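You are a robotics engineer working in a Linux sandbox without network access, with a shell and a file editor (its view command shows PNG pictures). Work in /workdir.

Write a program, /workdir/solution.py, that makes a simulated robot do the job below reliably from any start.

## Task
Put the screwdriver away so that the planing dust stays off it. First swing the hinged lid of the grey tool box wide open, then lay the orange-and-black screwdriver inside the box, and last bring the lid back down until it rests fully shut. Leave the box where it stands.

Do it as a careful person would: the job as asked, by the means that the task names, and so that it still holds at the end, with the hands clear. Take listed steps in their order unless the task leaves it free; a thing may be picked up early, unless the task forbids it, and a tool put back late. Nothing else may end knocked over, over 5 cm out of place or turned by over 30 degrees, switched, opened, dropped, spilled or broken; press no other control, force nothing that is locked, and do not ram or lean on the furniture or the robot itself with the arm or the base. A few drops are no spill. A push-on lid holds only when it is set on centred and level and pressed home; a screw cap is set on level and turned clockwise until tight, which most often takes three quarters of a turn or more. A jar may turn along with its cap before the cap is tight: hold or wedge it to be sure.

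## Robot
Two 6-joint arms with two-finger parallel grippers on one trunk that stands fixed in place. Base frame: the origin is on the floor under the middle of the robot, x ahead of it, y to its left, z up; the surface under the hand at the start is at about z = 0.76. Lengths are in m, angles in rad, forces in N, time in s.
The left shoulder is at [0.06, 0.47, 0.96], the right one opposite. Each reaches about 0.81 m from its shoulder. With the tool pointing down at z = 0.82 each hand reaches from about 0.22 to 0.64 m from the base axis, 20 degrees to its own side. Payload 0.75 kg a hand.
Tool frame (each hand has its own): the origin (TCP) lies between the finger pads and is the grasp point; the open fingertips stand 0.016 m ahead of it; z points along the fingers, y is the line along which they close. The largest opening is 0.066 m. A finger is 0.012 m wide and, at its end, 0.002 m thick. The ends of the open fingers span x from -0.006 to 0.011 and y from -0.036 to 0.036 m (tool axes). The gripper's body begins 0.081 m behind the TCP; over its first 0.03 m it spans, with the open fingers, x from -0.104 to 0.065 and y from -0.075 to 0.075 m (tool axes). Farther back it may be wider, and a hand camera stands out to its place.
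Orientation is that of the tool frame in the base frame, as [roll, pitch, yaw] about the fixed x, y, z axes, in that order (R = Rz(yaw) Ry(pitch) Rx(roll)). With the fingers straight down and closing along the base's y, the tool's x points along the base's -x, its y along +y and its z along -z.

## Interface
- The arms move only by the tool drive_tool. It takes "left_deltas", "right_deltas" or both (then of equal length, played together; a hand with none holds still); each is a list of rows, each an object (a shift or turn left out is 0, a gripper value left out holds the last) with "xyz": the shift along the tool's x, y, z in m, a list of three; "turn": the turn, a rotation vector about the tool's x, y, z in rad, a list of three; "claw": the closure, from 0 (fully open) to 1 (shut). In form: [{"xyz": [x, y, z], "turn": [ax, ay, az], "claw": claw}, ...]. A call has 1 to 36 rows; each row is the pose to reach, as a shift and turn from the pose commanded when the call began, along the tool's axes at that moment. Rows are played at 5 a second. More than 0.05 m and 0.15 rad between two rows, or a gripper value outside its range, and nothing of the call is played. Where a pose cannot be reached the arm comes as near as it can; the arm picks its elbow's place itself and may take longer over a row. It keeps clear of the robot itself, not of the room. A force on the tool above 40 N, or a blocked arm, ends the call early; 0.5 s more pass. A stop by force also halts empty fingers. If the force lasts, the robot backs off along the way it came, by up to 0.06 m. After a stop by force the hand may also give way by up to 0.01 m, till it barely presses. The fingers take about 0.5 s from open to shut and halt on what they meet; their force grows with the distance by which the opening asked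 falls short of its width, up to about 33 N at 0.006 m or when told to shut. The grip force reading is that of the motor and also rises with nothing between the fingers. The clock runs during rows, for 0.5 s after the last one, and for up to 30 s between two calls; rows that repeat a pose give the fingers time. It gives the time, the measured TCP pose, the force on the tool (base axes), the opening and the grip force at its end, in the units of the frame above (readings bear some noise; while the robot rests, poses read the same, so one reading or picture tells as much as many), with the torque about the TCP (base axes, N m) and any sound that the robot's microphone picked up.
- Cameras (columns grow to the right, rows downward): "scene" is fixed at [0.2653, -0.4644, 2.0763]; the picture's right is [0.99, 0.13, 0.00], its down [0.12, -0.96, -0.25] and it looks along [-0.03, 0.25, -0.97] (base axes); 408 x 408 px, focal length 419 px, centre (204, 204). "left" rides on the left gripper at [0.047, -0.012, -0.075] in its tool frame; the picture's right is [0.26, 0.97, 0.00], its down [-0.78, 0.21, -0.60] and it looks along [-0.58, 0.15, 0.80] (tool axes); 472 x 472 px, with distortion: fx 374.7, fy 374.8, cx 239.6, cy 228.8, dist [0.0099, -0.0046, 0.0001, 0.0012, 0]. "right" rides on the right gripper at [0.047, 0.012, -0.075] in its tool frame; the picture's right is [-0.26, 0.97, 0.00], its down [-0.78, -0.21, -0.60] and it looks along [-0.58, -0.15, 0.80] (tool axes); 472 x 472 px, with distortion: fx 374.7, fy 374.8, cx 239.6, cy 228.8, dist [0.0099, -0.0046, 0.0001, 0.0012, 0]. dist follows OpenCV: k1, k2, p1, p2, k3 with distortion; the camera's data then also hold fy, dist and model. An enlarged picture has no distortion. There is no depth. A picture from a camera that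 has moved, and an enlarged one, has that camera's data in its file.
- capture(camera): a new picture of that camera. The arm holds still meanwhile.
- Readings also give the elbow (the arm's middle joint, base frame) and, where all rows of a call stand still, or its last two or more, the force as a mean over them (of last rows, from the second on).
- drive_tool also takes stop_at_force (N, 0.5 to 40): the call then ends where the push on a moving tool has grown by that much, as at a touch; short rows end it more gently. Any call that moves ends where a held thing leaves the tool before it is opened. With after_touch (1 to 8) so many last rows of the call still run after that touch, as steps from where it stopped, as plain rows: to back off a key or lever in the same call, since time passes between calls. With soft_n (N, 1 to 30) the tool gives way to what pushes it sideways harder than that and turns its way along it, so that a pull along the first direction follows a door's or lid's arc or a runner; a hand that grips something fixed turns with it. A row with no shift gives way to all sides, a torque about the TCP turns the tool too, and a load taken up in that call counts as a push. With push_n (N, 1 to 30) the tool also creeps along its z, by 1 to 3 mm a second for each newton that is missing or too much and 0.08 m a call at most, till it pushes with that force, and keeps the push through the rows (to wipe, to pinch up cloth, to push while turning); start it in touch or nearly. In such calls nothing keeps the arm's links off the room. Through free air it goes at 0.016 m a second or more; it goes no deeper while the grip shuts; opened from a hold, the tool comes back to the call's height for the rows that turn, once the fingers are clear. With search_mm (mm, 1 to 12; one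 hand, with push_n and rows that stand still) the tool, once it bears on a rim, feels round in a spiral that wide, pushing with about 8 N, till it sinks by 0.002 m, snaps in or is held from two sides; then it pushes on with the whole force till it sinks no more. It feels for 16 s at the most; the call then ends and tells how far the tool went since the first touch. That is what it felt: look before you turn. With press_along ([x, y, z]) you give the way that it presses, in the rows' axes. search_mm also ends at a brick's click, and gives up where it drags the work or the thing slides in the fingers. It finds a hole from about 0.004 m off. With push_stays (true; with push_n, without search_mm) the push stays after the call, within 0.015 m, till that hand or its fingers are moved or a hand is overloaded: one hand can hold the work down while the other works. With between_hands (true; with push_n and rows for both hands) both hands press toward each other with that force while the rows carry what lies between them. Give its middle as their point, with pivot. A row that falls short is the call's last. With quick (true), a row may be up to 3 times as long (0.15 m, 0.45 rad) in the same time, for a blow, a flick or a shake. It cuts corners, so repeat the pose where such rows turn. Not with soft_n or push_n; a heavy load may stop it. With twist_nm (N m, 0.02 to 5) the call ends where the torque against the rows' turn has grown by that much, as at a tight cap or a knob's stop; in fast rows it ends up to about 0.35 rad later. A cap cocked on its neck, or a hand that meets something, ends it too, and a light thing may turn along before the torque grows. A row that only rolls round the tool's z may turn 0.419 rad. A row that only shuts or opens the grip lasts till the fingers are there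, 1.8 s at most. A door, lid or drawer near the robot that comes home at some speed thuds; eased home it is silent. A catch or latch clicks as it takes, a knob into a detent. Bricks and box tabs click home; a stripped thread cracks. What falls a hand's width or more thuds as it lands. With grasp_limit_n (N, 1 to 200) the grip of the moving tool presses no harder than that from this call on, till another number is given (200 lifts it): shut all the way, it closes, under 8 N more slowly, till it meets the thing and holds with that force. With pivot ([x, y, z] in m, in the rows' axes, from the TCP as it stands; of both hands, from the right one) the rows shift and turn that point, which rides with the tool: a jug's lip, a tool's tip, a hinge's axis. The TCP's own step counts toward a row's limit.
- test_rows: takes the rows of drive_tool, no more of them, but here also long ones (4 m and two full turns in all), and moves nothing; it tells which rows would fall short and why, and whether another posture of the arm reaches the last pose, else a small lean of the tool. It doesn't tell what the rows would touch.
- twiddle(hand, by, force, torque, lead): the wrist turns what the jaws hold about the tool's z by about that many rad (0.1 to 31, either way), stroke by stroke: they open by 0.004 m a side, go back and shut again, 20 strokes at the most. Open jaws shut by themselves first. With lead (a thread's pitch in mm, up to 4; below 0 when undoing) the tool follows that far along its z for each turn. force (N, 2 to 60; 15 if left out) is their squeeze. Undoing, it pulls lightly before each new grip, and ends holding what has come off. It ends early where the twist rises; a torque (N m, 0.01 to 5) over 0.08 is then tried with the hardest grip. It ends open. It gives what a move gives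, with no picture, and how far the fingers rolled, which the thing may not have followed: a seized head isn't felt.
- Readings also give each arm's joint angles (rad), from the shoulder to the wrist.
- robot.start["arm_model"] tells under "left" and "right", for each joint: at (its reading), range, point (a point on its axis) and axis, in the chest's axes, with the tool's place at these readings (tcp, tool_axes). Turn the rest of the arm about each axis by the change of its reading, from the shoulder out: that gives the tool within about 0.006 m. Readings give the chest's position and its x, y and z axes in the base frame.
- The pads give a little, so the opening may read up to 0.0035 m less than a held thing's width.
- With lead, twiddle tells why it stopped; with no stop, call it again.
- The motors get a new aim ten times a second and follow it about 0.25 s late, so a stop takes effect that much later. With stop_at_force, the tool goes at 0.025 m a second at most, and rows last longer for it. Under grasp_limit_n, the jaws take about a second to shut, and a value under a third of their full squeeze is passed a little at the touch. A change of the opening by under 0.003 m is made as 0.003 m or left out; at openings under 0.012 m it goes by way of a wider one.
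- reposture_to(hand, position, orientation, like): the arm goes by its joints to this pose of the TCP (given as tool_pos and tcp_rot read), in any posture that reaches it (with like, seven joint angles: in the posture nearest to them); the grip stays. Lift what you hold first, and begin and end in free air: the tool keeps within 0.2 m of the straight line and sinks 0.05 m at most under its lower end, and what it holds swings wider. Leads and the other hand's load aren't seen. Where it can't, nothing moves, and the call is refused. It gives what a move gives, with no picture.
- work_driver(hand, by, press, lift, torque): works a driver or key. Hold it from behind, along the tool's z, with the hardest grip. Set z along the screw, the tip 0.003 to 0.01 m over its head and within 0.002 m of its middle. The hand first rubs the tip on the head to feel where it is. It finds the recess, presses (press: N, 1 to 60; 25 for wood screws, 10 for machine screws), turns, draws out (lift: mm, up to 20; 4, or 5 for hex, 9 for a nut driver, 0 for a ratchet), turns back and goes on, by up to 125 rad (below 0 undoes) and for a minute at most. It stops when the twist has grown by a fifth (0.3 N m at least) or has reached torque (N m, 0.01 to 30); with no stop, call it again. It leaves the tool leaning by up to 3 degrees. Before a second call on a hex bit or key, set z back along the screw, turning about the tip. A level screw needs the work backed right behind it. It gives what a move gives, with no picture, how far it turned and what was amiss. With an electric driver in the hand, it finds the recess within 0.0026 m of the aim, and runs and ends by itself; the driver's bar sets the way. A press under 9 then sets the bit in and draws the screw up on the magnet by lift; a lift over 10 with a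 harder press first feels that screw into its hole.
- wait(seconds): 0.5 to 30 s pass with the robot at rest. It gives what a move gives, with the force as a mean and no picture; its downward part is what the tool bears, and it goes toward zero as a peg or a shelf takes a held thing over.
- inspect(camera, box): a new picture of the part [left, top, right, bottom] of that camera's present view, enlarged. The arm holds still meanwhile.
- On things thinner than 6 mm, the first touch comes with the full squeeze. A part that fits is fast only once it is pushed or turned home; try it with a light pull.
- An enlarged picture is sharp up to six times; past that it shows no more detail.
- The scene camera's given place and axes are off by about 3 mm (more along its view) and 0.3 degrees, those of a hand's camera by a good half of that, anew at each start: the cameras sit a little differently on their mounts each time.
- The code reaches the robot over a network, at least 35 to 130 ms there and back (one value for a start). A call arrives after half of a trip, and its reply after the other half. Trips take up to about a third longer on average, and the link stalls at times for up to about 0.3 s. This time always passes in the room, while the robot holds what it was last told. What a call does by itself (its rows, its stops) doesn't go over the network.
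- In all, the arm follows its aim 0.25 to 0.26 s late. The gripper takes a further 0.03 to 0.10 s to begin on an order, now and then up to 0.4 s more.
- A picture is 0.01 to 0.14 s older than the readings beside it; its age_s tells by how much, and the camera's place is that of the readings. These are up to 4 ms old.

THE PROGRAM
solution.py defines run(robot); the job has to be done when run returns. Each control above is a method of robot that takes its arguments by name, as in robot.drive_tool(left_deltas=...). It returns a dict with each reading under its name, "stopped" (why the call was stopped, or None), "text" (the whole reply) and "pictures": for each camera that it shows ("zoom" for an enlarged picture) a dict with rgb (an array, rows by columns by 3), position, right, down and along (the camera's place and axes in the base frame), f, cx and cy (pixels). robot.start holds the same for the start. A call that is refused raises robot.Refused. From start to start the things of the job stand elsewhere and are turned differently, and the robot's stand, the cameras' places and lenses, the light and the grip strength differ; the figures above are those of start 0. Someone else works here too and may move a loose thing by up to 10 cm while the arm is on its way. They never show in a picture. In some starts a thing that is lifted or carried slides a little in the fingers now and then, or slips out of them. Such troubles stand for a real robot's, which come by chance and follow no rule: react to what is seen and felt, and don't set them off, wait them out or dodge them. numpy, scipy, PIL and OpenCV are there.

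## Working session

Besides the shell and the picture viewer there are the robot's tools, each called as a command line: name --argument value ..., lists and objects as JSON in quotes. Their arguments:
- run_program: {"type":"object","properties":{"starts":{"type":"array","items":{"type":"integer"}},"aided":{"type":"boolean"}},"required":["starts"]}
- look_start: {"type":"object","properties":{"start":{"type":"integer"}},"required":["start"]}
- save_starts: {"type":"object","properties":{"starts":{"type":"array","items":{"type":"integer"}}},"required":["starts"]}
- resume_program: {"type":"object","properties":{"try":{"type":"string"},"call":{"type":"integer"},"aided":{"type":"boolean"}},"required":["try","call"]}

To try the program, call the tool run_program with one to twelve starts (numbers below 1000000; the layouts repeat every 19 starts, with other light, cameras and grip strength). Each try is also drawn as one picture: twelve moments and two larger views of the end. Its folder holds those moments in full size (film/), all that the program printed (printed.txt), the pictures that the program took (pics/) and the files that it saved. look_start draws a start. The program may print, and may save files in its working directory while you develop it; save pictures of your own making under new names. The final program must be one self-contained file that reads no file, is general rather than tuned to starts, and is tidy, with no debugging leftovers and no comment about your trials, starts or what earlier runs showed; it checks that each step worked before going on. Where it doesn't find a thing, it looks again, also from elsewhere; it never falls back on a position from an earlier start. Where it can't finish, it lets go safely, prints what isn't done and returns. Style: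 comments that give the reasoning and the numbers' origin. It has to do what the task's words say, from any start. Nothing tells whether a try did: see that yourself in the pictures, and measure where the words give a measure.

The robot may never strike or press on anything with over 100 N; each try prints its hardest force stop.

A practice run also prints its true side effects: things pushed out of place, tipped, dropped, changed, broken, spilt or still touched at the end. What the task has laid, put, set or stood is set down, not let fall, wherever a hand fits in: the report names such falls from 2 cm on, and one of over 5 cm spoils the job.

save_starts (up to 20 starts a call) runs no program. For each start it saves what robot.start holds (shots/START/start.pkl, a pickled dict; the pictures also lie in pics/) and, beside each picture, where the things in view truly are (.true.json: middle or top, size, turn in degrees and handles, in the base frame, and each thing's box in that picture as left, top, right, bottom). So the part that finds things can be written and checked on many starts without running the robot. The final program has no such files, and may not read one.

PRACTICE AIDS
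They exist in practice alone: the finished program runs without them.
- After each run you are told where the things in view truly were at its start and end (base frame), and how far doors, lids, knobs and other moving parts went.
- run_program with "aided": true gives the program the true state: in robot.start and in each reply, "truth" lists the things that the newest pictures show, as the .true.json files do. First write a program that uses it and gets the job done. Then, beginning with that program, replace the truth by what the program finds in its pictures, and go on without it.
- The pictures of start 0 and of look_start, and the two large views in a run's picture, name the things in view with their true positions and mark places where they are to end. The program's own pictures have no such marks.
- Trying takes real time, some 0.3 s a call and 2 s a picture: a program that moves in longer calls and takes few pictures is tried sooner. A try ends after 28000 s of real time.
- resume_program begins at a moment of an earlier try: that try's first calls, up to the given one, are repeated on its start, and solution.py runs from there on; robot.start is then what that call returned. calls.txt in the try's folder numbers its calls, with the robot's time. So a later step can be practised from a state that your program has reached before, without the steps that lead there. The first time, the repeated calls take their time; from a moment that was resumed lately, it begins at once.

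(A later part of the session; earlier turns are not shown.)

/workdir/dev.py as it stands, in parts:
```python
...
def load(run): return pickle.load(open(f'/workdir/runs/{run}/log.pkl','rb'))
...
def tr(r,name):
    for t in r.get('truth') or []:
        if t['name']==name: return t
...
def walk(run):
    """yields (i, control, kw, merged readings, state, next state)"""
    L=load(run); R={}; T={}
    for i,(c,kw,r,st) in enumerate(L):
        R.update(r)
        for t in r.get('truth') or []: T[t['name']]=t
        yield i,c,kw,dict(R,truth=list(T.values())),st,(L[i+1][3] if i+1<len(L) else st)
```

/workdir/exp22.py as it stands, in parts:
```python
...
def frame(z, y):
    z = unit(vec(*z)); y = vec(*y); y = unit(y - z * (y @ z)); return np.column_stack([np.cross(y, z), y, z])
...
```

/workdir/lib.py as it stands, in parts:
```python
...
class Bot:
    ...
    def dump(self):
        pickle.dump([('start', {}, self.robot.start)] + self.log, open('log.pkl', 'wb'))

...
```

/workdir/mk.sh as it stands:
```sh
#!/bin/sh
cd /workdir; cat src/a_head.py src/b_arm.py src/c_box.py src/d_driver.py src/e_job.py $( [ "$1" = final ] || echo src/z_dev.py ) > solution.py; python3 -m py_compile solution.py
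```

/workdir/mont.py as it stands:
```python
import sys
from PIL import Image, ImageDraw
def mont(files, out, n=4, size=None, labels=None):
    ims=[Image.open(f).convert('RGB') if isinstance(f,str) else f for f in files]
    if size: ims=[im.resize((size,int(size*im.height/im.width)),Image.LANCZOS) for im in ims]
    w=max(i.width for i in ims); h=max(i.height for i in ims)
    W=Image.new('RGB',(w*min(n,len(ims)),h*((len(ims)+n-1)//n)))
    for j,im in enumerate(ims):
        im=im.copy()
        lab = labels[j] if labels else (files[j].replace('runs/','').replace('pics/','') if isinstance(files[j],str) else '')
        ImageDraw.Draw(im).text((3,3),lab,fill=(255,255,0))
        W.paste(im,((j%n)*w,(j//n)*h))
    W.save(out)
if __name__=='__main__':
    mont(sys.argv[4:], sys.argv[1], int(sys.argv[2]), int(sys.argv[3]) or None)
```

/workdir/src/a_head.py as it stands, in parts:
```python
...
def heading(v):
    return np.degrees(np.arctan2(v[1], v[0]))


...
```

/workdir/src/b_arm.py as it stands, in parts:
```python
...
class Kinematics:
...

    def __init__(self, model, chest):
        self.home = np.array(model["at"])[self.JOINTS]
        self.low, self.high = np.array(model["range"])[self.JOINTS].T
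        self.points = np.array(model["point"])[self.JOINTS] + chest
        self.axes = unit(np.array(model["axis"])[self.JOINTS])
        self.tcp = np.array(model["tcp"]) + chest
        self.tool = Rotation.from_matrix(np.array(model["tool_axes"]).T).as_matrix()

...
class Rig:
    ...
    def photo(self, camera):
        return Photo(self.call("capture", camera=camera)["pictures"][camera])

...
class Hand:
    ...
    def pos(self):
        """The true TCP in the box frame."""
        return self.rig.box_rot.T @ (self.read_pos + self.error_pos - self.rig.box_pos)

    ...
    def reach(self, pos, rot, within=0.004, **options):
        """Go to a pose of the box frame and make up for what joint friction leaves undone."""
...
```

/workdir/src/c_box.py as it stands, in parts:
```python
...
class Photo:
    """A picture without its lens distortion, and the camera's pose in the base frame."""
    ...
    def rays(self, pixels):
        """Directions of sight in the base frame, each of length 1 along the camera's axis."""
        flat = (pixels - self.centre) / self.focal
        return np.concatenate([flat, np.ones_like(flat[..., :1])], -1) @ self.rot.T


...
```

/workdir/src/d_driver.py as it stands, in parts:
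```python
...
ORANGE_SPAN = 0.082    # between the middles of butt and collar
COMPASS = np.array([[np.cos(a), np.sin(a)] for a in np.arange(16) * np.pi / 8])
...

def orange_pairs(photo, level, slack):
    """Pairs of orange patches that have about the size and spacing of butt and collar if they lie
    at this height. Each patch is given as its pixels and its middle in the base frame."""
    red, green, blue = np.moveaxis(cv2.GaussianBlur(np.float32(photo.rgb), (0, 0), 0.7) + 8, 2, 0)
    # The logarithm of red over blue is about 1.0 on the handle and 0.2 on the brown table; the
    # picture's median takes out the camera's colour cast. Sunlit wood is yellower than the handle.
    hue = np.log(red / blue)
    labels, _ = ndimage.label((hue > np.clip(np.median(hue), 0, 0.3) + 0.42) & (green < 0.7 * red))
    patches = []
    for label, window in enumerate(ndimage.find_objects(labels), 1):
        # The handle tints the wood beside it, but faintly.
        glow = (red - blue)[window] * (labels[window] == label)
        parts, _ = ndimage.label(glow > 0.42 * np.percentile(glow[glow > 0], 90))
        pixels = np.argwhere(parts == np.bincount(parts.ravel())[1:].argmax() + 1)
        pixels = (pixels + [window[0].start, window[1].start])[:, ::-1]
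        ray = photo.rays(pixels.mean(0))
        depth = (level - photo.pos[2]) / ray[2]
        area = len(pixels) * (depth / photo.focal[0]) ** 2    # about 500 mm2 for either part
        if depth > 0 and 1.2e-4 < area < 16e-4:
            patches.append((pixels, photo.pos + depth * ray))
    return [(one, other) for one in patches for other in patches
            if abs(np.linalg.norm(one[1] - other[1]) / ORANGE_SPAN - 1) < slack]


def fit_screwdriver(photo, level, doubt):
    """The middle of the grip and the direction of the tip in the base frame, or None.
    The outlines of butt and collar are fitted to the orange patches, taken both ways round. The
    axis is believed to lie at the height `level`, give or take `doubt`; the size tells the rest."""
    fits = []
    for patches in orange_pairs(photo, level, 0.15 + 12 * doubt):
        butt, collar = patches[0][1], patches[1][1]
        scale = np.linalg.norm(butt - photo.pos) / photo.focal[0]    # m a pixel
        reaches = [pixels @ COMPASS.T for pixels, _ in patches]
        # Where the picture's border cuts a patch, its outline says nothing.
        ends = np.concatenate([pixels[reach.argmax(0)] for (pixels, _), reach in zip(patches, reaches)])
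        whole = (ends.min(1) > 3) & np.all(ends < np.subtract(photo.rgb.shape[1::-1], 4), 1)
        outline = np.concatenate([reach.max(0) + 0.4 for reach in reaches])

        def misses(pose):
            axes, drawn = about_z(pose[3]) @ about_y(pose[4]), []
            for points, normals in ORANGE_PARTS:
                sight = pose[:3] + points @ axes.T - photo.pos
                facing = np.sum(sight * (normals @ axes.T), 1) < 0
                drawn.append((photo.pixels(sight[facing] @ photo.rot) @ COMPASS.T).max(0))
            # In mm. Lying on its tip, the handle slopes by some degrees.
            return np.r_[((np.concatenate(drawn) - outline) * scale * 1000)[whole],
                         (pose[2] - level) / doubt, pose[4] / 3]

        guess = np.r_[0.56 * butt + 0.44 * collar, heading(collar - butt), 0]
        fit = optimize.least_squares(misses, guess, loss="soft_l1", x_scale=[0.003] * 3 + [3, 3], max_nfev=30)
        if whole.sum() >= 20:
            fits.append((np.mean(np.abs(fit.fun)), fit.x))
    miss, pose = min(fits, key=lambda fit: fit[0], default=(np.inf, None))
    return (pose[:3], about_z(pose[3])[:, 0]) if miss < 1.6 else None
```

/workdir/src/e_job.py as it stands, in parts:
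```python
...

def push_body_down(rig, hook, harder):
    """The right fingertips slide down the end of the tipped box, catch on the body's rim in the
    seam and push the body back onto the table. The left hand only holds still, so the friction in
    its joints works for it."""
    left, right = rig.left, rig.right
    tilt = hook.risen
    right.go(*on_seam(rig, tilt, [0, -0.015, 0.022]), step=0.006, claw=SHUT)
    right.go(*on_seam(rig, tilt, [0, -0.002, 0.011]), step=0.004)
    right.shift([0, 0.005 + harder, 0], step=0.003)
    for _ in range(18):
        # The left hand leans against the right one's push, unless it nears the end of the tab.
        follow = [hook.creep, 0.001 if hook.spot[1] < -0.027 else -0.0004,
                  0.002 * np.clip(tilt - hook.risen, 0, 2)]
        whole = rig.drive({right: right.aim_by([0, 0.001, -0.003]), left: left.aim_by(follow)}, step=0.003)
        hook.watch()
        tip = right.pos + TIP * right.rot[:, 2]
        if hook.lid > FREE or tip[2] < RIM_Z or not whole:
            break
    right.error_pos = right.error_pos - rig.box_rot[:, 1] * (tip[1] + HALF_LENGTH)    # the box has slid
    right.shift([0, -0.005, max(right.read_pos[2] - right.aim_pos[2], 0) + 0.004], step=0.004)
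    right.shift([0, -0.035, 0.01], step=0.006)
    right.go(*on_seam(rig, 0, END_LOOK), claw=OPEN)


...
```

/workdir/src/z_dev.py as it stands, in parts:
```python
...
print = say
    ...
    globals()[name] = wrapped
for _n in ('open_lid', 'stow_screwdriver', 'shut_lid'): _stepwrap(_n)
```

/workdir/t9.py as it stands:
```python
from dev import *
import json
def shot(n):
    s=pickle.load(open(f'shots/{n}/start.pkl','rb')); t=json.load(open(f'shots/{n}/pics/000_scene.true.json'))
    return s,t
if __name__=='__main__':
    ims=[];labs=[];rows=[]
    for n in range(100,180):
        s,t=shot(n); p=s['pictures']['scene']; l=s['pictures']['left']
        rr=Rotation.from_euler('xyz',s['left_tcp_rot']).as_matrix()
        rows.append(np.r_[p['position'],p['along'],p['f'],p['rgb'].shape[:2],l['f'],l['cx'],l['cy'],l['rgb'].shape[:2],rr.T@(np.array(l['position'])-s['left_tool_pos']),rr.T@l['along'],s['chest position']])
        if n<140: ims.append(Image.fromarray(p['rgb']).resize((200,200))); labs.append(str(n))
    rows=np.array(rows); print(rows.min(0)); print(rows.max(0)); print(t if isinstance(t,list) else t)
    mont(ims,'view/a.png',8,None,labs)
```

```bash
cd /workdir
cat > t12.py <<'E'
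from t9 import *
import json
ims=[];labs=[]
for n in range(100,180):
    s,t=shot(n)
    tt=json.load(open(f'shots/{n}/pics/000_right.true.json'))
    if n==100: print(json.dumps(tt)[:1200])
    tt=tt if isinstance(tt,list) else tt.get('things',tt)
    d=[x for x in tt if 'screwdriver' in x['name']]
    rgb=s['pictures']['right']['rgb']
    if d:
        l,tp,r,b=d[0]['box']; cx,cy=int((l+r)/2),int((tp+b)/2)
        ims.append(Image.fromarray(rgb).crop((cx-80,cy-80,cx+80,cy+80))); labs.append(str(n))
print(len(ims)); mont(ims,'view/a.png',10,None,labs)
E
python3 t12.py
```

```text
{"time_s": 0.0, "things": [{"name": "tool box lid", "centre": [0.369, 0.016, 0.927], "handles": [[0.263, 0.018, 0.89]], "moves": "turns", "axis": [0.02, 1.0, 0.0], "pivot": [0.476, 0.014, 0.884], "now": -0.0, "shut_open": [0.0, 105.0], "box": [291, -16, 485, 219]}, {"name": "cross screwdriver", "centre": [0.372, -0.476, 0.775], "size": [0.204, 0.034, 0.031], "yaw": 117.0, "tilt": 0, "foot_top_z": [0.76, 0.791], "handles": [[0.398, -0.526, 0.775]], "box": [35, 89, 137, 187]}, {"name": "tool box", "centre": [0.37, 0.016, 0.821], "size": [0.4, 0.208, 0.123], "yaw": -91.0, "tilt": 0, "foot_top_z": [0.76, 0.883], "box": [288, -16, 365, 192]}]}Traceback (most recent call last):
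  File "/workdir/t12.py", line 12, in <module>
    l,tp,r,b=d[0]['box']; cx,cy=int((l+r)/2),int((tp+b)/2)
             ~~~~^^^^^^^
KeyError: 'box'
```

```bash
cd /workdir; sed -i "s/if 'screwdriver' in x\['name'\]\]/if 'screwdriver' in x['name'] and 'box' in x]/; /json.dumps/d" t12.py; python3 t12.py
```

```text
78
```

View /workdir/view/a.png

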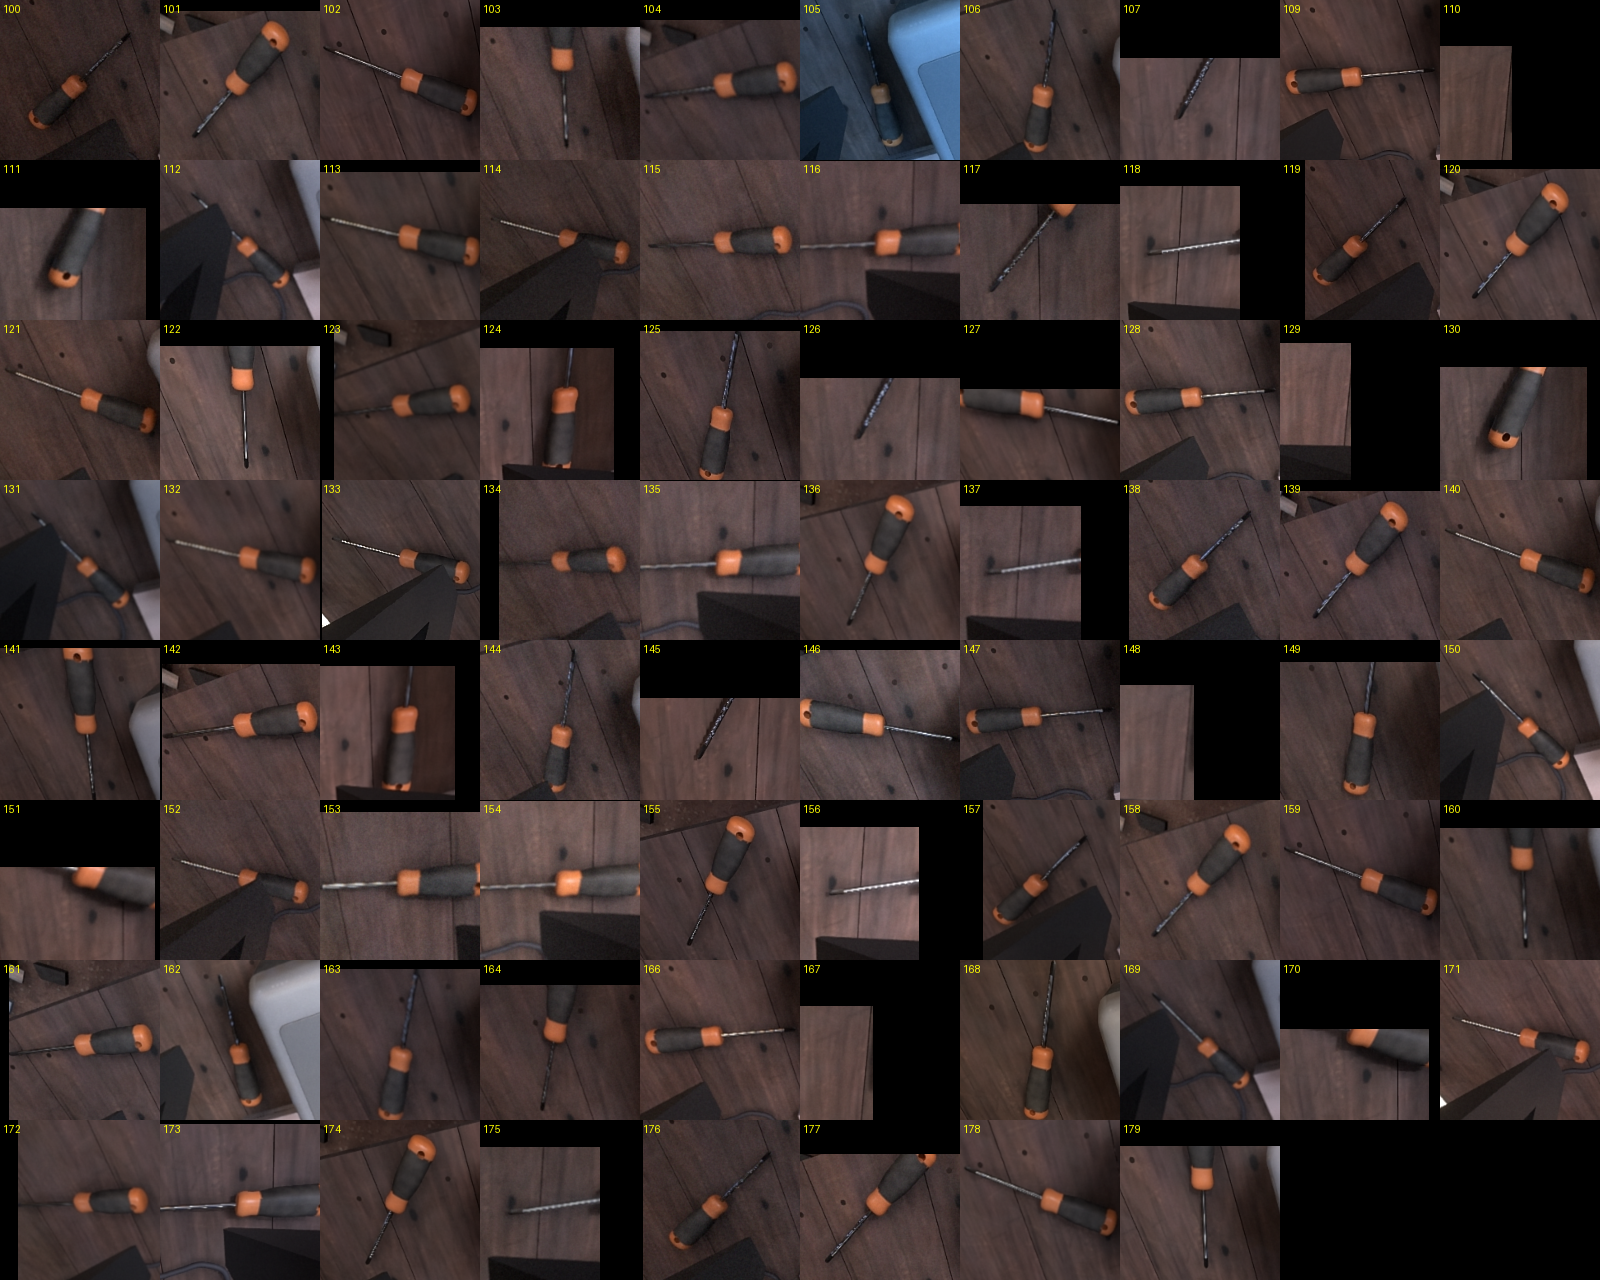

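```bash
cd /workdir; cat > t13.py <<'E'
from t9 import *
rows=[];cast=[]
for n in range(100,180):
    s,t=shot(n); T={x['name']:x for x in t['things']}
    for cam in ('left','right'):
        for x in json.load(open(f'shots/{n}/pics/000_{cam}.true.json'))['things']: T.setdefault(x['name'],x)
    d=T.get('cross screwdriver'); b=T['tool box']
    rows.append((n%19,n,b['centre'][:2],b['yaw'],d and d['handles'][0][:2],d and d['yaw']))
    for cam,p in s['pictures'].items():
        l=np.log(p['rgb']+8.); cast.append((n,cam,round(np.median(l[...,0]-l[...,2]),2),round(np.median(l[...,0]-l[...,1]),2),int(np.median(p['rgb']))))
for r in sorted(rows,key=lambda r:r[:2]):
    if r[1]<138: print(r)
cast.sort(key=lambda c:c[2]); print(cast[:8]); print(cast[-8:]); cast.sort(key=lambda c:c[4]); print(cast[:4],cast[-4:])
E
python3 t13.py
```

```text
(0, 114, [0.335, 0.026], -100.0, [0.44, -0.453], -123.0)
(0, 133, [0.335, 0.026], -100.0, [0.44, -0.453], -123.0)
(1, 115, [0.333, 0.064], -81.0, [0.38, -0.388], -98.0)
(1, 134, [0.333, 0.064], -81.0, [0.38, -0.388], -98.0)
(2, 116, [0.364, 0.057], -86.0, [0.43, -0.328], -98.0)
(2, 135, [0.364, 0.057], -86.0, [0.43, -0.328], -98.0)
(3, 117, [0.379, 0.034], -88.0, [0.295, -0.286], -46.0)
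(3, 136, [0.379, 0.034], -88.0, [0.295, -0.286], -46.0)
(4, 118, [0.355, 0.154], -84.0, [0.412, -0.17], -93.0)
(4, 137, [0.355, 0.154], -84.0, [0.412, -0.17], -93.0)
(5, 100, [0.37, 0.016], -91.0, [0.398, -0.526], 117.0)
(5, 119, [0.37, 0.016], -91.0, [0.398, -0.526], 117.0)
(6, 101, [0.403, -0.038], -91.0, [0.304, -0.363], -62.0)
(6, 120, [0.403, -0.038], -91.0, [0.304, -0.363], -62.0)
(7, 102, [0.365, -0.048], -79.0, [0.4, -0.347], -123.0)
(7, 121, [0.365, -0.048], -79.0, [0.4, -0.347], -123.0)
(8, 103, [0.365, -0.022], -87.0, [0.259, -0.306], -18.0)
(8, 122, [0.365, -0.022], -87.0, [0.259, -0.306], -18.0)
(9, 104, [0.392, 0.014], -100.0, [0.322, -0.342], -99.0)
(9, 123, [0.392, 0.014], -100.0, [0.322, -0.342], -99.0)
(10, 105, [0.394, 0.015], -87.0, [0.473, -0.262], 173.0)
(10, 124, [0.394, 0.015], -87.0, [0.473, -0.262], 173.0)
(11, 106, [0.391, 0.001], -86.0, [0.415, -0.368], 148.0)
(11, 125, [0.391, 0.001], -86.0, [0.415, -0.368], 148.0)
(12, 107, [0.305, 0.051], -91.0, [0.239, -0.27], -33.0)
(12, 126, [0.305, 0.051], -91.0, [0.239, -0.27], -33.0)
(13, 108, [0.373, 0.025], -90.0, [0.282, -0.341], 64.0)
(13, 127, [0.373, 0.025], -90.0, [0.282, -0.341], 64.0)
(14, 109, [0.366, 0.0], -81.0, [0.4, -0.424], 81.0)
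(14, 128, [0.366, 0.0], -81.0, [0.4, -0.424], 81.0)
(15, 110, [0.323, 0.171], -86.0, [0.27, -0.215], -1.0)
(15, 129, [0.323, 0.171], -86.0, [0.27, -0.215], -1.0)
(16, 111, [0.373, 0.025], -90.0, [0.376, -0.3], 152.0)
(16, 130, [0.373, 0.025], -90.0, [0.376, -0.3], 152.0)
(17, 112, [0.425, -0.012], -92.0, [0.529, -0.341], -157.0)
(17, 131, [0.425, -0.012], -92.0, [0.529, -0.341], -157.0)
(18, 113, [0.373, 0.025], -90.0, [0.366, -0.291], -119.0)
(18, 132, [0.373, 0.025], -90.0, [0.366, -0.291], -119.0)
[(105, 'right', np.float64(-0.5), np.float64(-0.27), 70), (120, 'scene', np.float64(-0.19), np.float64(-0.02), 84), (164, 'scene', np.float64(-0.18), np.float64(-0.06), 67), (170, 'scene', np.float64(-0.08), np.float64(-0.01), 73), (136, 'scene', np.float64(-0.06), np.float64(-0.01), 82), (159, 'scene', np.float64(-0.06), np.float64(0.05), 72), (111, 'scene', np.float64(-0.05), np.float64(0.0), 80), (160, 'scene', np.float64(-0.05), np.float64(0.0), 72)]
[(110, 'right', np.float64(0.28), np.float64(0.21), 51), (124, 'right', np.float64(0.28), np.float64(0.24), 64), (168, 'right', np.float64(0.29), np.float64(0.18), 62), (143, 'right', np.float64(0.32), np.float64(0.26), 68), (145, 'right', np.float64(0.32), np.float64(0.26), 61), (151, 'right', np.float64(0.32), np.float64(0.25), 62), (174, 'left', np.float64(0.39), np.float64(0.31), 67), (124, 'left', np.float64(0.4), np.float64(0.32), 72)]
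[(114, 'right', np.float64(0.22), np.float64(0.19), 48), (100, 'right', np.float64(0.24), np.float64(0.21), 48), (113, 'right', np.float64(0.22), np.float64(0.18), 49), (102, 'right', np.float64(0.24), np.float64(0.24), 49)] [(175, 'left', np.float64(0.04), np.float64(0.1), 100), (146, 'scene', np.float64(0.0), np.float64(0.04), 105), (118, 'left', np.float64(0.04), np.float64(0.12), 112), (156, 'left', np.float64(0.03), np.float64(0.11), 123)]
```

```bash
cd /workdir; cat > t14.py <<'E'
# dataset of screwdriver pictures
from dev import *
data=[]
for run in sorted(g[5:] for g in glob.glob('runs/04[5-7]_*')+glob.glob('runs/05[23]_*')):
    for i,c,kw,R,st,nx in walk(run):
        w=st.get('where') or ['']
        if c in('capture','inspect') and 'screwdriver_from' in w[0]:
            L=None
            cam='zoom' if c=='inspect' else kw['camera']
            d=tr(R,'cross screwdriver')
            if cam not in R['pictures'] or not d: continue
            ez=st['right'][0][2] if cam=='right' else 0
            z=R['right_tool_pos'][2]+ez-0.76
            data.append(dict(run=run,i=i,cam=cam,pic=R['pictures'][cam],level=0.775-ez,doubt=0.01+0.05*z if cam=='right' else 0.002,h=np.array(d['handles'][0]),yaw=d['yaw'],z=z,where=w))
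print(len(data)); pickle.dump(data,open('sd_data.pkl','wb'))
import collections; print(collections.Counter((d['cam'],)+tuple(d['where']) for d in data))
E
python3 t14.py
cat > t15.py <<'E'
from dev import *
data=pickle.load(open('sd_data.pkl','rb'))
def cast(pic,rb,g,k):
    gain=np.exp(np.array([rb/2,g,-rb/2]))*k
    return dict(pic,rgb=np.clip(pic['rgb']*gain,0,255).astype('uint8'))
def ev(rb=0,g=0,k=1,step=1):
    out=[]
    for d in data[::step]:
        f=fit_screwdriver(Photo(cast(d['pic'],rb,g,k)),d['level'],d['doubt'])
        out.append(None if not f else np.r_[(f[0]-d['h'])*1000,(heading(f[1])-d['yaw']+180)%360-180])
    return out
if __name__=='__main__':
    t=time.time(); base=ev(); print('time',(time.time()-t)/len(data)); name=sys.argv[1]
    pickle.dump(base,open(name+'.pkl','wb'))
    print('found',sum(b is not None for b in base),'of',len(base),'wrong',[(d['run'],d['i'],b.round()) for d,b in zip(data,base) if b is not None and (np.linalg.norm(b[:2])>45 or abs(b[3])>15)])
    for rb,g,k in ((-.7,0,1),(.6,0,1),(0,.25,1),(0,-.25,1),(0,0,.5),(0,0,1.7)):
        o=ev(rb,g,k,3); b3=base[::3]
        dd=np.array([a-b for a,b in zip(o,b3) if a is not None and b is not None]).reshape(-1,4)
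        print(rb,g,k,'lost',sum(a is None and b is not None for a,b in zip(o,b3)),'of',sum(b is not None for b in b3),'extra',sum(a is not None and b is None for a,b in zip(o,b3)),'rms',np.sqrt((dd**2).mean(0)).round(1) if len(dd) else None)
E
python3 t15.py old
```

```text
297
Counter({('right', 'screwdriver_from_hand', 'close_in'): 60, ('right', 'screwdriver_from_hand', 'pick_screwdriver'): 52, ('zoom', 'screwdriver_from_above', 'stow_screwdriver'): 50, ('scene', 'screwdriver_from_above', 'stow_screwdriver'): 44, ('right', 'screwdriver_from_hand', 'stow_screwdriver'): 33, ('right', 'screwdriver_from_hand', '_run'): 24, ('scene', 'screwdriver_from_above', '_run'): 12, ('zoom', 'screwdriver_from_above', '_run'): 12, ('right', 'screwdriver_from_hand', 'screwdriver_from_around'): 10})
time 0.03113650312327375
found 255 of 297 wrong []
-0.7 0 1 lost 87 of 87 extra 0 rms None
0.6 0 1 lost 62 of 87 extra 5 rms [233.3 129.2  29.2  19.1]
0 0.25 1 lost 86 of 87 extra 0 rms [0.3 0.3 1.2 2.1]
0 -0.25 1 lost 1 of 87 extra 0 rms [0.1 0.1 0.3 0.1]
0 0 0.5 lost 3 of 87 extra 0 rms [0.2 0.2 0.7 0.3]
0 0 1.7 lost 44 of 87 extra 0 rms [1.2 0.6 3.1 0.6]
```

```bash
cd /workdir; python3 - <<'E'
s=open('src/d_driver.py').read()
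a=s.index('def orange_pairs'); b=s.index('def fit_screwdriver')
s=s[:a]+'''def orange_pairs(photo, level, slack, least):
    """Pairs of orange patches that have about the size and spacing of butt and collar if they lie
    at this height. Each patch is given as its pixels and its middle in the base frame."""
    colour = cv2.GaussianBlur(np.float32(photo.rgb), (0, 0), 0.7) + 8
    # Making the picture's median grey takes out the camera's colour cast. The logarithm of red over
    # blue is then 0.6 to 1.0 on the handle; `least` is its threshold. Sunlit wood is yellower.
    red, green, blue = np.moveaxis(colour / np.median(colour / colour[..., :1], (0, 1)), 2, 0)
    labels, _ = ndimage.label((np.log(red / blue) > least) & (np.log(red / green) > least / 2))
    patches = []
    for label, window in enumerate(ndimage.find_objects(labels), 1):
        # The handle tints the wood beside it, but faintly.
        glow = (red - blue)[window] * (labels[window] == label)
        parts, _ = ndimage.label(glow > 0.42 * np.percentile(glow[glow > 0], 90))
        pixels = np.argwhere(parts == np.bincount(parts.ravel())[1:].argmax() + 1)
        pixels = (pixels + [window[0].start, window[1].start])[:, ::-1]
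        ray = photo.rays(pixels.mean(0))
        depth = (level - photo.pos[2]) / ray[2]
        area = len(pixels) * (depth / photo.focal[0]) ** 2    # about 500 mm2 for either part
        if depth > 0 and 1.2e-4 < area < 16e-4:
            patches.append((pixels, photo.pos + depth * ray))
    return [(one, other) for one in patches for other in patches
            if abs(np.linalg.norm(one[1] - other[1]) / ORANGE_SPAN - 1) < slack]


'''+s[b:]
s=s.replace("    for patches in orange_pairs(photo, level, 0.15 + 12 * doubt):\n","    for patches in (pair for least in (0.3, 0.42, 0.56)\n                    for pair in orange_pairs(photo, level, 0.15 + 12 * doubt, least)):\n")
open('src/d_driver.py','w').write(s)
E
python3 t15.py new; cat > t16.py <<'E'
from dev import *
data=pickle.load(open('sd_data.pkl','rb')); a=pickle.load(open('old.pkl','rb')); b=pickle.load(open('new.pkl','rb'))
dd=np.array([y-x for x,y in zip(a,b) if x is not None and y is not None]); print(dd.mean(0),dd.std(0),np.abs(dd).max(0))
print('lost',[(d['run'],d['i'],d['cam']) for d,x,y in zip(data,a,b) if x is not None and y is None])
print('gained',[(d['run'],d['i'],y.round()) for d,x,y in zip(data,a,b) if x is None and y is not None])
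miss=[d for d,y in zip(data,b) if y is None and d['cam']!='scene']
print(len(miss)); mont([Image.fromarray(d['pic']['rgb']) for d in miss],'view/a.png',6,250,[f"{d['run']} {d['i']} {d['where'][1]}" for d in miss])
E
python3 t16.py
```

```text
time 0.12657894108833287
found 275 of 297 wrong []
[ 0.074 -0.103 -0.211 -0.003] [0.395 0.26  1.002 0.274] [3.521 1.663 5.678 2.685]
lost []
gained [('045_start2', 102, array([-5., -2.,  1., -0.])), ('052_start130', 4, array([-1.,  1.,  3., -1.])), ('053_start105', 172, array([-25., -29.,  -9.,   2.])), ('053_start105', 174, array([ 5., -8.,  5.,  4.])), ('053_start105', 176, array([ -4., -10.,  -3.,   4.])), ('053_start105', 191, array([-20., -22., -15.,   1.])), ('053_start105', 203, array([-21., -27.,  -6.,   2.])), ('053_start105', 205, array([ 5., -7.,  5.,  4.])), ('053_start105', 207, array([-4., -9., -4.,  4.])), ('053_start105', 224, array([-28., -29., -10.,   2.])), ('053_start105', 226, array([ 3., -9.,  3.,  4.])), ('053_start105', 228, array([-4., -9., -3.,  4.])), ('053_start105', 243, array([-21., -22., -14.,   1.])), ('053_start105', 246, array([  3., -28.,  -3.,   2.])), ('053_start105', 255, array([-17., -25.,  -5.,   2.])), ('053_start105', 257, array([ 6., -7.,  6.,  4.])), ('053_start105', 259, array([ -4., -10.,  -2.,   4.])), ('053_start105', 276, array([-27., -29., -11.,   2.])), ('053_start105', 278, array([ 1., -9.,  2.,  4.])), ('053_start105', 280, array([ -3., -10.,  -2.,   4.]))]
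19Traceback (most recent call last):
  File "/workdir/t15.py", line 17, in <module>
    o=ev(rb,g,k,3); b3=base[::3]
  File "/workdir/t15.py", line 9, in ev
    f=fit_screwdriver(Photo(cast(d['pic'],rb,g,k)),d['level'],d['doubt'])
  File "<string>", line 75, in fit_screwdriver
    return func(*args, **kwargs)
    result = trf(vector_fun.fun, vector_fun.jac, x0, f0, J0, lb, ub, ftol, xtol,
                 gtol, max_nfev, x_scale, loss_function, tr_solver,
                 tr_options.copy(), verbose, callback=callback_wrapped)
    return trf_no_bounds(
        fun, jac, x0, f0, J0, ftol, xtol, gtol, max_nfev, x_scale,
        loss_function, tr_solver, tr_options, verbose, callback=callback)
    f_new = fun(x_new)
    self._update_fun()
    ~~~~~~~~~~~~~~~~^^
    self.f = self.fun_wrapped(xp_copy(self.x))
             ~~~~~~~~~~~~~~~~^^^^^^^^^^^^^^^^^
    return np.atleast_1d(self.fun(x))
                         ~~~~~~~~^^^
    return self.f(x, *self.args, **self.kwargs)
           ~~~~~~^^^^^^^^^^^^^^^^^^^^^^^^^^^^^^
  File "<string>", line 69, in misses
    return umr_maximum(a, axis, None, out, keepdims, initial, where)
ValueError: zero-size array to reduction operation maximum which has no identity
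```

View /workdir/view/a.png

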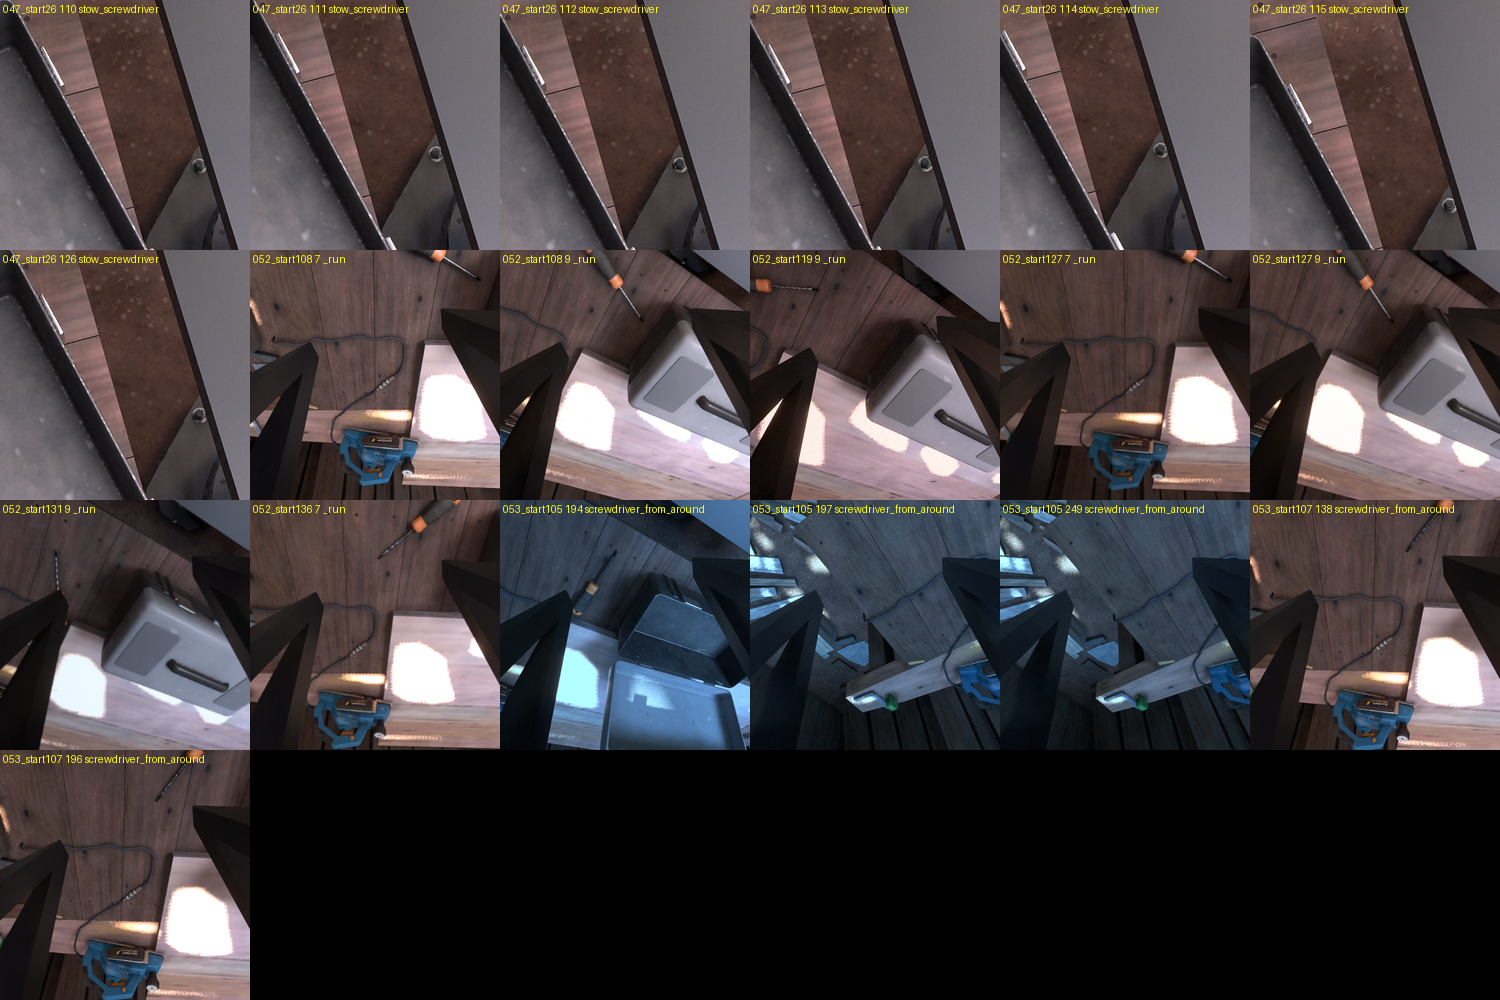

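```bash
cd /workdir; python3 - <<'E'
s=open('src/d_driver.py').read()
s=s.replace("""        outline = np.concatenate([reach.max(0) + 0.4 for reach in reaches])
""","""        if whole.sum() < 20:
            continue
        outline = np.concatenate([reach.max(0) + 0.4 for reach in reaches])
""")
s=s.replace("@ COMPASS.T).max(0))\n","@ COMPASS.T).max(0, initial=-1e3))\n")
s=s.replace("""        if whole.sum() >= 20:
            fits.append((np.mean(np.abs(fit.fun)), fit.x))""","""        fits.append((np.mean(np.abs(fit.fun)), fit.x))""")
open('src/d_driver.py','w').write(s)
E
python3 t15.py new
cat > t17.py <<'E'
from dev import *
for run in sorted(g[5:] for g in glob.glob('runs/047_*')+glob.glob('runs/053_*')):
    seq=[];last=None;b0=None
    for i,c,kw,R,st,nx in walk(run):
        w=(st.get('where') or ['?']); b=tr(R,'tool box'); l=tr(R,'tool box lid')
        if not b or c=='capture': continue
        p=np.r_[np.array(b['centre'][:2])*1000,b['yaw']]
        if b0 is None: b0=p
        k={'__init__':'hook','step':'lift','push_body_down':'push'}.get(w[0],'rest')
        if k=='lift' and l['now']>3: k='lift2'
        if w[0]=='shut_lid': k='shut'
        if seq and seq[-1][0]=='shut': k='shut'
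        if seq and seq[-1][0]==k: seq[-1][1]=p-b0
        else: seq.append([k,p-b0])
    print(run[4:].replace('start',''),' '.join('%s(%d,%d,%d)'%(k[0]+k[-1],*p) for k,p in seq[1:]))
E
python3 t17.py
```

```text
time 0.12484949526160655
found 275 of 297 wrong []
-0.7 0 1 lost 1 of 93 extra 0 rms [0.6 0.4 1.3 0.2]
0.6 0 1 lost 3 of 93 extra 0 rms [0.3 0.4 1.  0.1]
0 0.25 1 lost 0 of 93 extra 0 rms [0.1 0.1 0.3 0.1]
0 -0.25 1 lost 0 of 93 extra 0 rms [0.  0.1 0.2 0. ]
0 0 0.5 lost 0 of 93 extra 1 rms [0.2 0.2 0.4 0.2]
0 0 1.7 lost 31 of 93 extra 0 rms [1.1 0.8 3.5 0.6]
12 hk(2,0,0) lt(6,-1,0) ph(10,6,0) l2(10,6,0) rt(9,9,0) st(11,10,0)
13 hk(2,-1,0) lt(5,-3,1) ph(11,13,1) l2(10,13,1) rt(10,14,1) st(12,16,1)
14 hk(1,0,0) lt(8,-3,2) ph(10,11,2) l2(11,12,2) rt(16,25,2) st(19,29,3)
16 hk(2,-1,0) lt(5,-3,1) ph(10,6,1) l2(10,6,1) rt(10,8,1) st(12,10,2)
17 hk(2,-1,1) lt(6,-9,3) ph(16,5,2) l2(16,7,2) rt(15,8,2) st(17,10,3)
18 hk(2,-1,0) lt(3,-2,1) ph(11,7,1) l2(11,7,1) rt(10,9,1) st(12,10,2)
21 
26 hk(2,0,0) lt(14,-4,2) ph(19,8,1) l2(19,8,1) rt(20,17,1) st(21,19,3)
6 hk(2,-1,0) lt(8,-9,3) ph(14,1,8) l2(14,1,8) rt(9,-9,8) st(11,-7,9)
8 hk(1,0,0) lt(6,-7,3) ph(10,8,2) l2(10,9,2) rt(9,13,2) st(11,15,2)
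100 hk(3,-1,0) lt(7,-2,0) ph(13,14,0) l2(13,14,0) rt(12,22,-1) st(15,25,0)
101 hk(3,-1,0) lt(8,-8,2) ph(14,2,8) l2(17,0,9) rt(17,0,9) st(18,1,10)
102 hk(2,0,0) lt(8,0,1) l2(10,-1,1) rt(11,9,1) st(14,11,3)
103 hk(2,0,0) lt(11,-6,2) ph(16,10,3) rt(16,10,3) hk(18,10,3) lt(31,8,-1) ph(36,16,-3) rt(36,16,-3) hk(36,16,-3) lt(36,16,-3) l2(36,16,-3) rt(35,18,-3) st(35,18,-3)
104 hk(1,-1,0) lt(0,-2,0) ph(11,8,1) l2(11,8,1) rt(11,11,1) st(14,11,2)
105 hk(3,-1,0) lt(6,-8,3) ph(12,17,0) rt(12,17,0) hk(14,16,0) lt(14,12,1) ph(21,33,0) l2(21,33,0) rt(20,39,0)
106 hk(3,-1,0) lt(9,-2,1) ph(13,1,4) l2(14,1,4) rt(11,-1,4) st(12,0,4)
107 hk(2,0,0) lt(3,-1,0) ph(9,11,0) l2(9,11,0) rt(8,16,0)
108 hk(2,-1,0) lt(6,-2,1) l2(5,-2,1) rt(4,0,1) st(6,1,1)
109 hk(1,0,0) lt(7,-1,1) l2(12,-1,1) rt(20,14,2) st(23,19,3)
110 hk(2,0,1) lt(4,-1,1) ph(6,4,1) l2(6,4,1) rt(5,7,1) st(9,10,2)
111 hk(2,0,0) lt(5,-3,1) ph(10,6,1) l2(10,6,1) rt(9,8,1) st(12,10,2)
```

```bash
cd /workdir; cat > t18.py <<'E'
from dev import *
for run in sorted(g[5:] for g in glob.glob('runs/053_*')):
    out=[];first=None
    for i,c,kw,R,st,nx in walk(run):
        w=(st.get('where') or ['?']); b=tr(R,'tool box')
        if c=='capture' and w[0]=='locate_box':
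            e=np.r_[(nx['box'][0][:2]-b['centre'][:2])*1000,heading(nx['box'][1][:,0])-(b['yaw']+90)]
            if first is None: first=e; out.append(e.round(1))
            elif len(out)<4: out.append((e-first).round(1))
    print(run,*out)
E
python3 t18.py
```

```text
053_start100 [-3.5  2.2 -0.3] [ 0.3 -0.9  0.5] [ 0.3 -0.9  0.5]
053_start101 [ 7.9 -4.  -0.1] [ 2.1 -1.2  0.6] [ 2.1 -1.2  0.6]
053_start102 [5.3 4.  0. ] [ 5.  -1.3  0.6] [ 5.  -1.2  0.6]
053_start103 [ 2.3 -6.5 -0.2] [0.6 0.2 0.4] [1.5 0.  0.3] [ 3.3 -1.9  0.2]
053_start104 [ 1.   5.4 -0.4] [ 0.8 -2.5  1. ] [ 1.  -2.5  1. ]
053_start105 [-6.8  3.9 -0.3] [-0.  -0.4 -0. ] [ 4.1 -1.2  0. ] [ 4.2 -1.2  0. ]
053_start106 [ 0.6 -6.1 -0.2] [ 4.6 -1.1 -0. ] [ 4.6 -1.1 -0. ]
053_start107 [ 1.5 -7.8 -0.2] [ 4.6 -2.5 -0.1] [ 4.5 -2.5 -0.1] [ 4.6 -2.5 -0.1]
053_start108 [-6.8  0.4 -0.1] [ 0.7 -0.9 -0.2] [ 0.9 -1.  -0.2]
053_start109 [-2.4  0.3  0.2] [ 4.5 -0.9  0. ] [ 4.5 -0.9  0. ]
053_start110 [-1.6  3.7  0.4] [ 3.1 -0.9 -0.7] [ 3.1 -0.9 -0.7]
053_start111 [-2.2  0.7 -0.3] [ 4.4 -1.4 -0.1] [ 4.4 -1.4 -0.1]
```

```bash
cd /workdir; cat > t19.py <<'E'
from dev import *
for run in sorted(g[5:] for pat in sys.argv[1:] for g in glob.glob(f'runs/{pat}_*')):
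    last={}
    try: W=list(walk(run))
    except Exception as e: continue
    for i,c,kw,R,st,nx in W:
        for t in R['truth']:
            n=t['name']; p=np.array(t['centre'])
            if n=='tool box lid': continue
            if n in last and np.linalg.norm(p-last[n])>0.02 and (n!='cross screwdriver' or R['right_finger_gap']>0.045 and abs(p[2]-last[n][2])<0.003): print(run,i,st.get('where'),n,last[n],p)
            last[n]=p
E
python3 t19.py '04[5-7]' '05[23]'
```

```text
(no output)
```

```bash
cd /workdir; for d in runs/053_* runs/047_start{6,8,17,26}; do echo -n "${d#*start}: "; grep "watch risen\|push_body_down r.*g6[56]\|^Trying to open" $d/dev.txt | awk '/watch/{printf "%s/%s/%s ", $3,$5,$7; next} /Trying/{printf "FAIL "; next} {printf "|| "}' | sed 's/-0.0/0/g; s/0\.0,/,/g; s#/0\.0/#/0/#g'; echo; done
```

```text
100: 3.6/0/,-8 4.0/0/,-16 4.1/0/,-18 3.9/0/,-19 3.7/0/,-20 3.4/0/,-20 3.3/0/,-20 6.1/5.9/,-27 || 6.7/6.6/0.1,-29 10.7/11.2/1.7,-28 14.1/14.7/4.1,-22 14.4/15.0/2.3,-19 14.3/15.1/,-15 
101: 1.3/0/,-16 2.6/0/,-17 3.8/0/,-17 5.1/0/0.5,-17 5.1/0/0.8,-17 6.9/6.3/4.5,-19 || 8.5/6.7/7.0,-12 9.9/10.5/1.6,-8 12.9/11.8/1.7,-7 15.8/13.9/3.3,-8 15.9/14.3/2.5,-6 19.4/19.4/0.9,-7 
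102: 3.4/3.7/,-18 7.4/7.8/,-20 10.9/12.2/,-20 13.7/14.6/0.2,-17 17.0/18.1/,-17 
103: 1.1/0/,-18 2.0/0/,-20 2.6/0/,-21 2.4/0/,-21 4.7/0/,-21 5.4/0/3.4,-24 FAIL 3.2/0/,-32 4.8/0/,-37 5.3/0/,-38 5.2/0/,-40 4.5/0/,-41 4.0/0/,-42 3.5/0/,-42 2.9/0/,-48 2.4/0/,-49 FAIL 1.2/2.3/,-10 1.1/2.2/,-10 2.3/2.4/,-12 3.7/3.7/,-15 7.3/7.1/,-16 10.7/11.3/,-13 12.8/13.4/,-13 16.1/16.5/,-12 
104: 3.8/0/,-17 4.3/0/0.3,-22 4.2/0/0.4,-22 4.0/0/,-23 3.7/0/,-23 6.4/6.0/2.4,-27 || 7.4/7.4/3.5,-32 8.0/8.0/1.6,-32 11.2/12.3/2.7,-28 11.4/12.6/0.2,-26 14.1/15.4/0.4,-23 
105: 2.1/0/,-16 2.3/0/,-15 2.8/0/,-15 5.5/0/,-16 6.4/0/0.1,-13 6.4/0/,-9 6.2/5.8/0.6,-4 || 7.1/0/1.5,-38 FAIL 2.2/0/,-12 3.1/0/,-12 6.0/0/0.2,-12 6.7/0/0.1,-23 6.7/0/0.6,-27 6.6/0/0.5,-28 6.1/0/0.3,-28 5.9/0/0.5,-30 5.4/0/0.7,-30 9.2/8.8/,-32 || 10.3/10.6/2.0,-32 11.1/11.4/3.2,-31 11.0/11.4/0.5,-25 14.4/14.9/0.4,-20 
106: 2.3/0/,-18 3.6/0/,-18 4.4/0/,-18 4.6/0/0.1,-17 4.7/0/0.4,-18 4.6/0/0.3,-18 4.4/0/,-18 4.2/0/0.3,-18 7.4/6.8/3.4,-20 || 8.0/8.5/1.2,-22 10.7/10.8/2.6,-24 11.2/11.7/3.0,-22 12.0/12.5/2.5,-21 11.9/12.6/1.1,-20 15.3/16.0/0.8,-20 
107: 3.0/0/,-17 5.1/0/0.4,-17 5.5/0/0.1,-23 5.6/0/,-25 5.6/0/,-26 5.4/0/0.1,-27 5.2/0/,-29 5.0/0/0.5,-29 7.1/7.1/2.6,-30 || 7.5/7.3/1.8,-31 10.7/11.3/2.2,-30 11.1/11.8/0.9,-27 14.2/15.1/0.5,-23 
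108: 6.2/6.5/,-19 9.2/10.4/,-18 12.9/14.4/,-19 15.6/16.7/,-19 
109: 1.2/0/,-18 8.2/7.3/0.9,-21 11.9/11.9/2.4,-20 12.2/12.4/2.8,-20 12.7/12.9/2.7,-20 12.8/13.0/2.1,-19 16.0/16.2/1.5,-19 
110: 1.8/0/,-14 3.7/0/,-14 3.9/0/,-13 3.9/0/,-14 4.0/0/,-15 4.0/0/,-15 3.9/0/,-17 5.1/4.7/,-18 || 5.4/5.0/0.3,-18 8.4/7.8/,-20 11.1/11.4/,-19 14.0/14.6/1.3,-17 
111: 2.7/0/,-19 4.8/0/,-19 5.4/0/0.3,-25 5.6/0/0.3,-28 5.4/0/0.2,-29 8.0/7.4/1.5,-30 || 8.8/8.0/0.9,-31 12.0/12.1/4.0,-28 12.6/12.7/1.8,-26 15.3/15.5/0.6,-22 
6: 1.8/0/,-16 2.9/0/,-16 3.2/0/,-16 5.9/0/,-16 6.7/6.8/,-18 || 9.2/8.0/3.5,-23 9.8/8.6/4.6,-22 10.2/9.2/2.7,-21 10.2/9.2/,-20 13.3/12.2/,-19 16.2/15.1/,-19 
8: 2.1/0/,-18 4.5/0/,-18 5.5/0/0.1,-16 5.4/0/0.7,-13 5.4/0/0.5,-36 9.0/9.4/2.1,-37 || 9.5/9.7/2.1,-39 10.8/10.9/2.4,-34 10.5/10.7/0.8,-29 13.7/14.1/2.1,-23 13.9/14.5/0.8,-19 16.9/17.5/0.5,-17 
17: 1.4/0/0.2,-18 2.6/0/0.3,-17 4.1/0/0.5,-18 5.3/0/1.0,-14 5.5/0/1.0,-12 5.4/0/1.1,-4 5.3/0/0.8,-35 9.4/10.0/4.6,-37 || 10.1/10.3/5.0,-39 11.2/11.6/4.6,-38 11.3/11.2/2.0,-38 14.4/14.3/1.9,-34 
26: 1.4/0/0.1,-14 1.6/0/0.4,-15 2.6/0/0.6,-16 2.8/0/0.4,-15 4.2/0/0.6,-15 4.8/0/2.4,-23 4.7/0/1.8,-26 6.2/5.6/2.3,-30 || 7.0/6.4/0.7,-33 11.0/11.1/0.5,-31 14.0/14.0/0.6,-27 17.4/17.6/3.9,-20 17.4/18.1/1.8,-17 
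```

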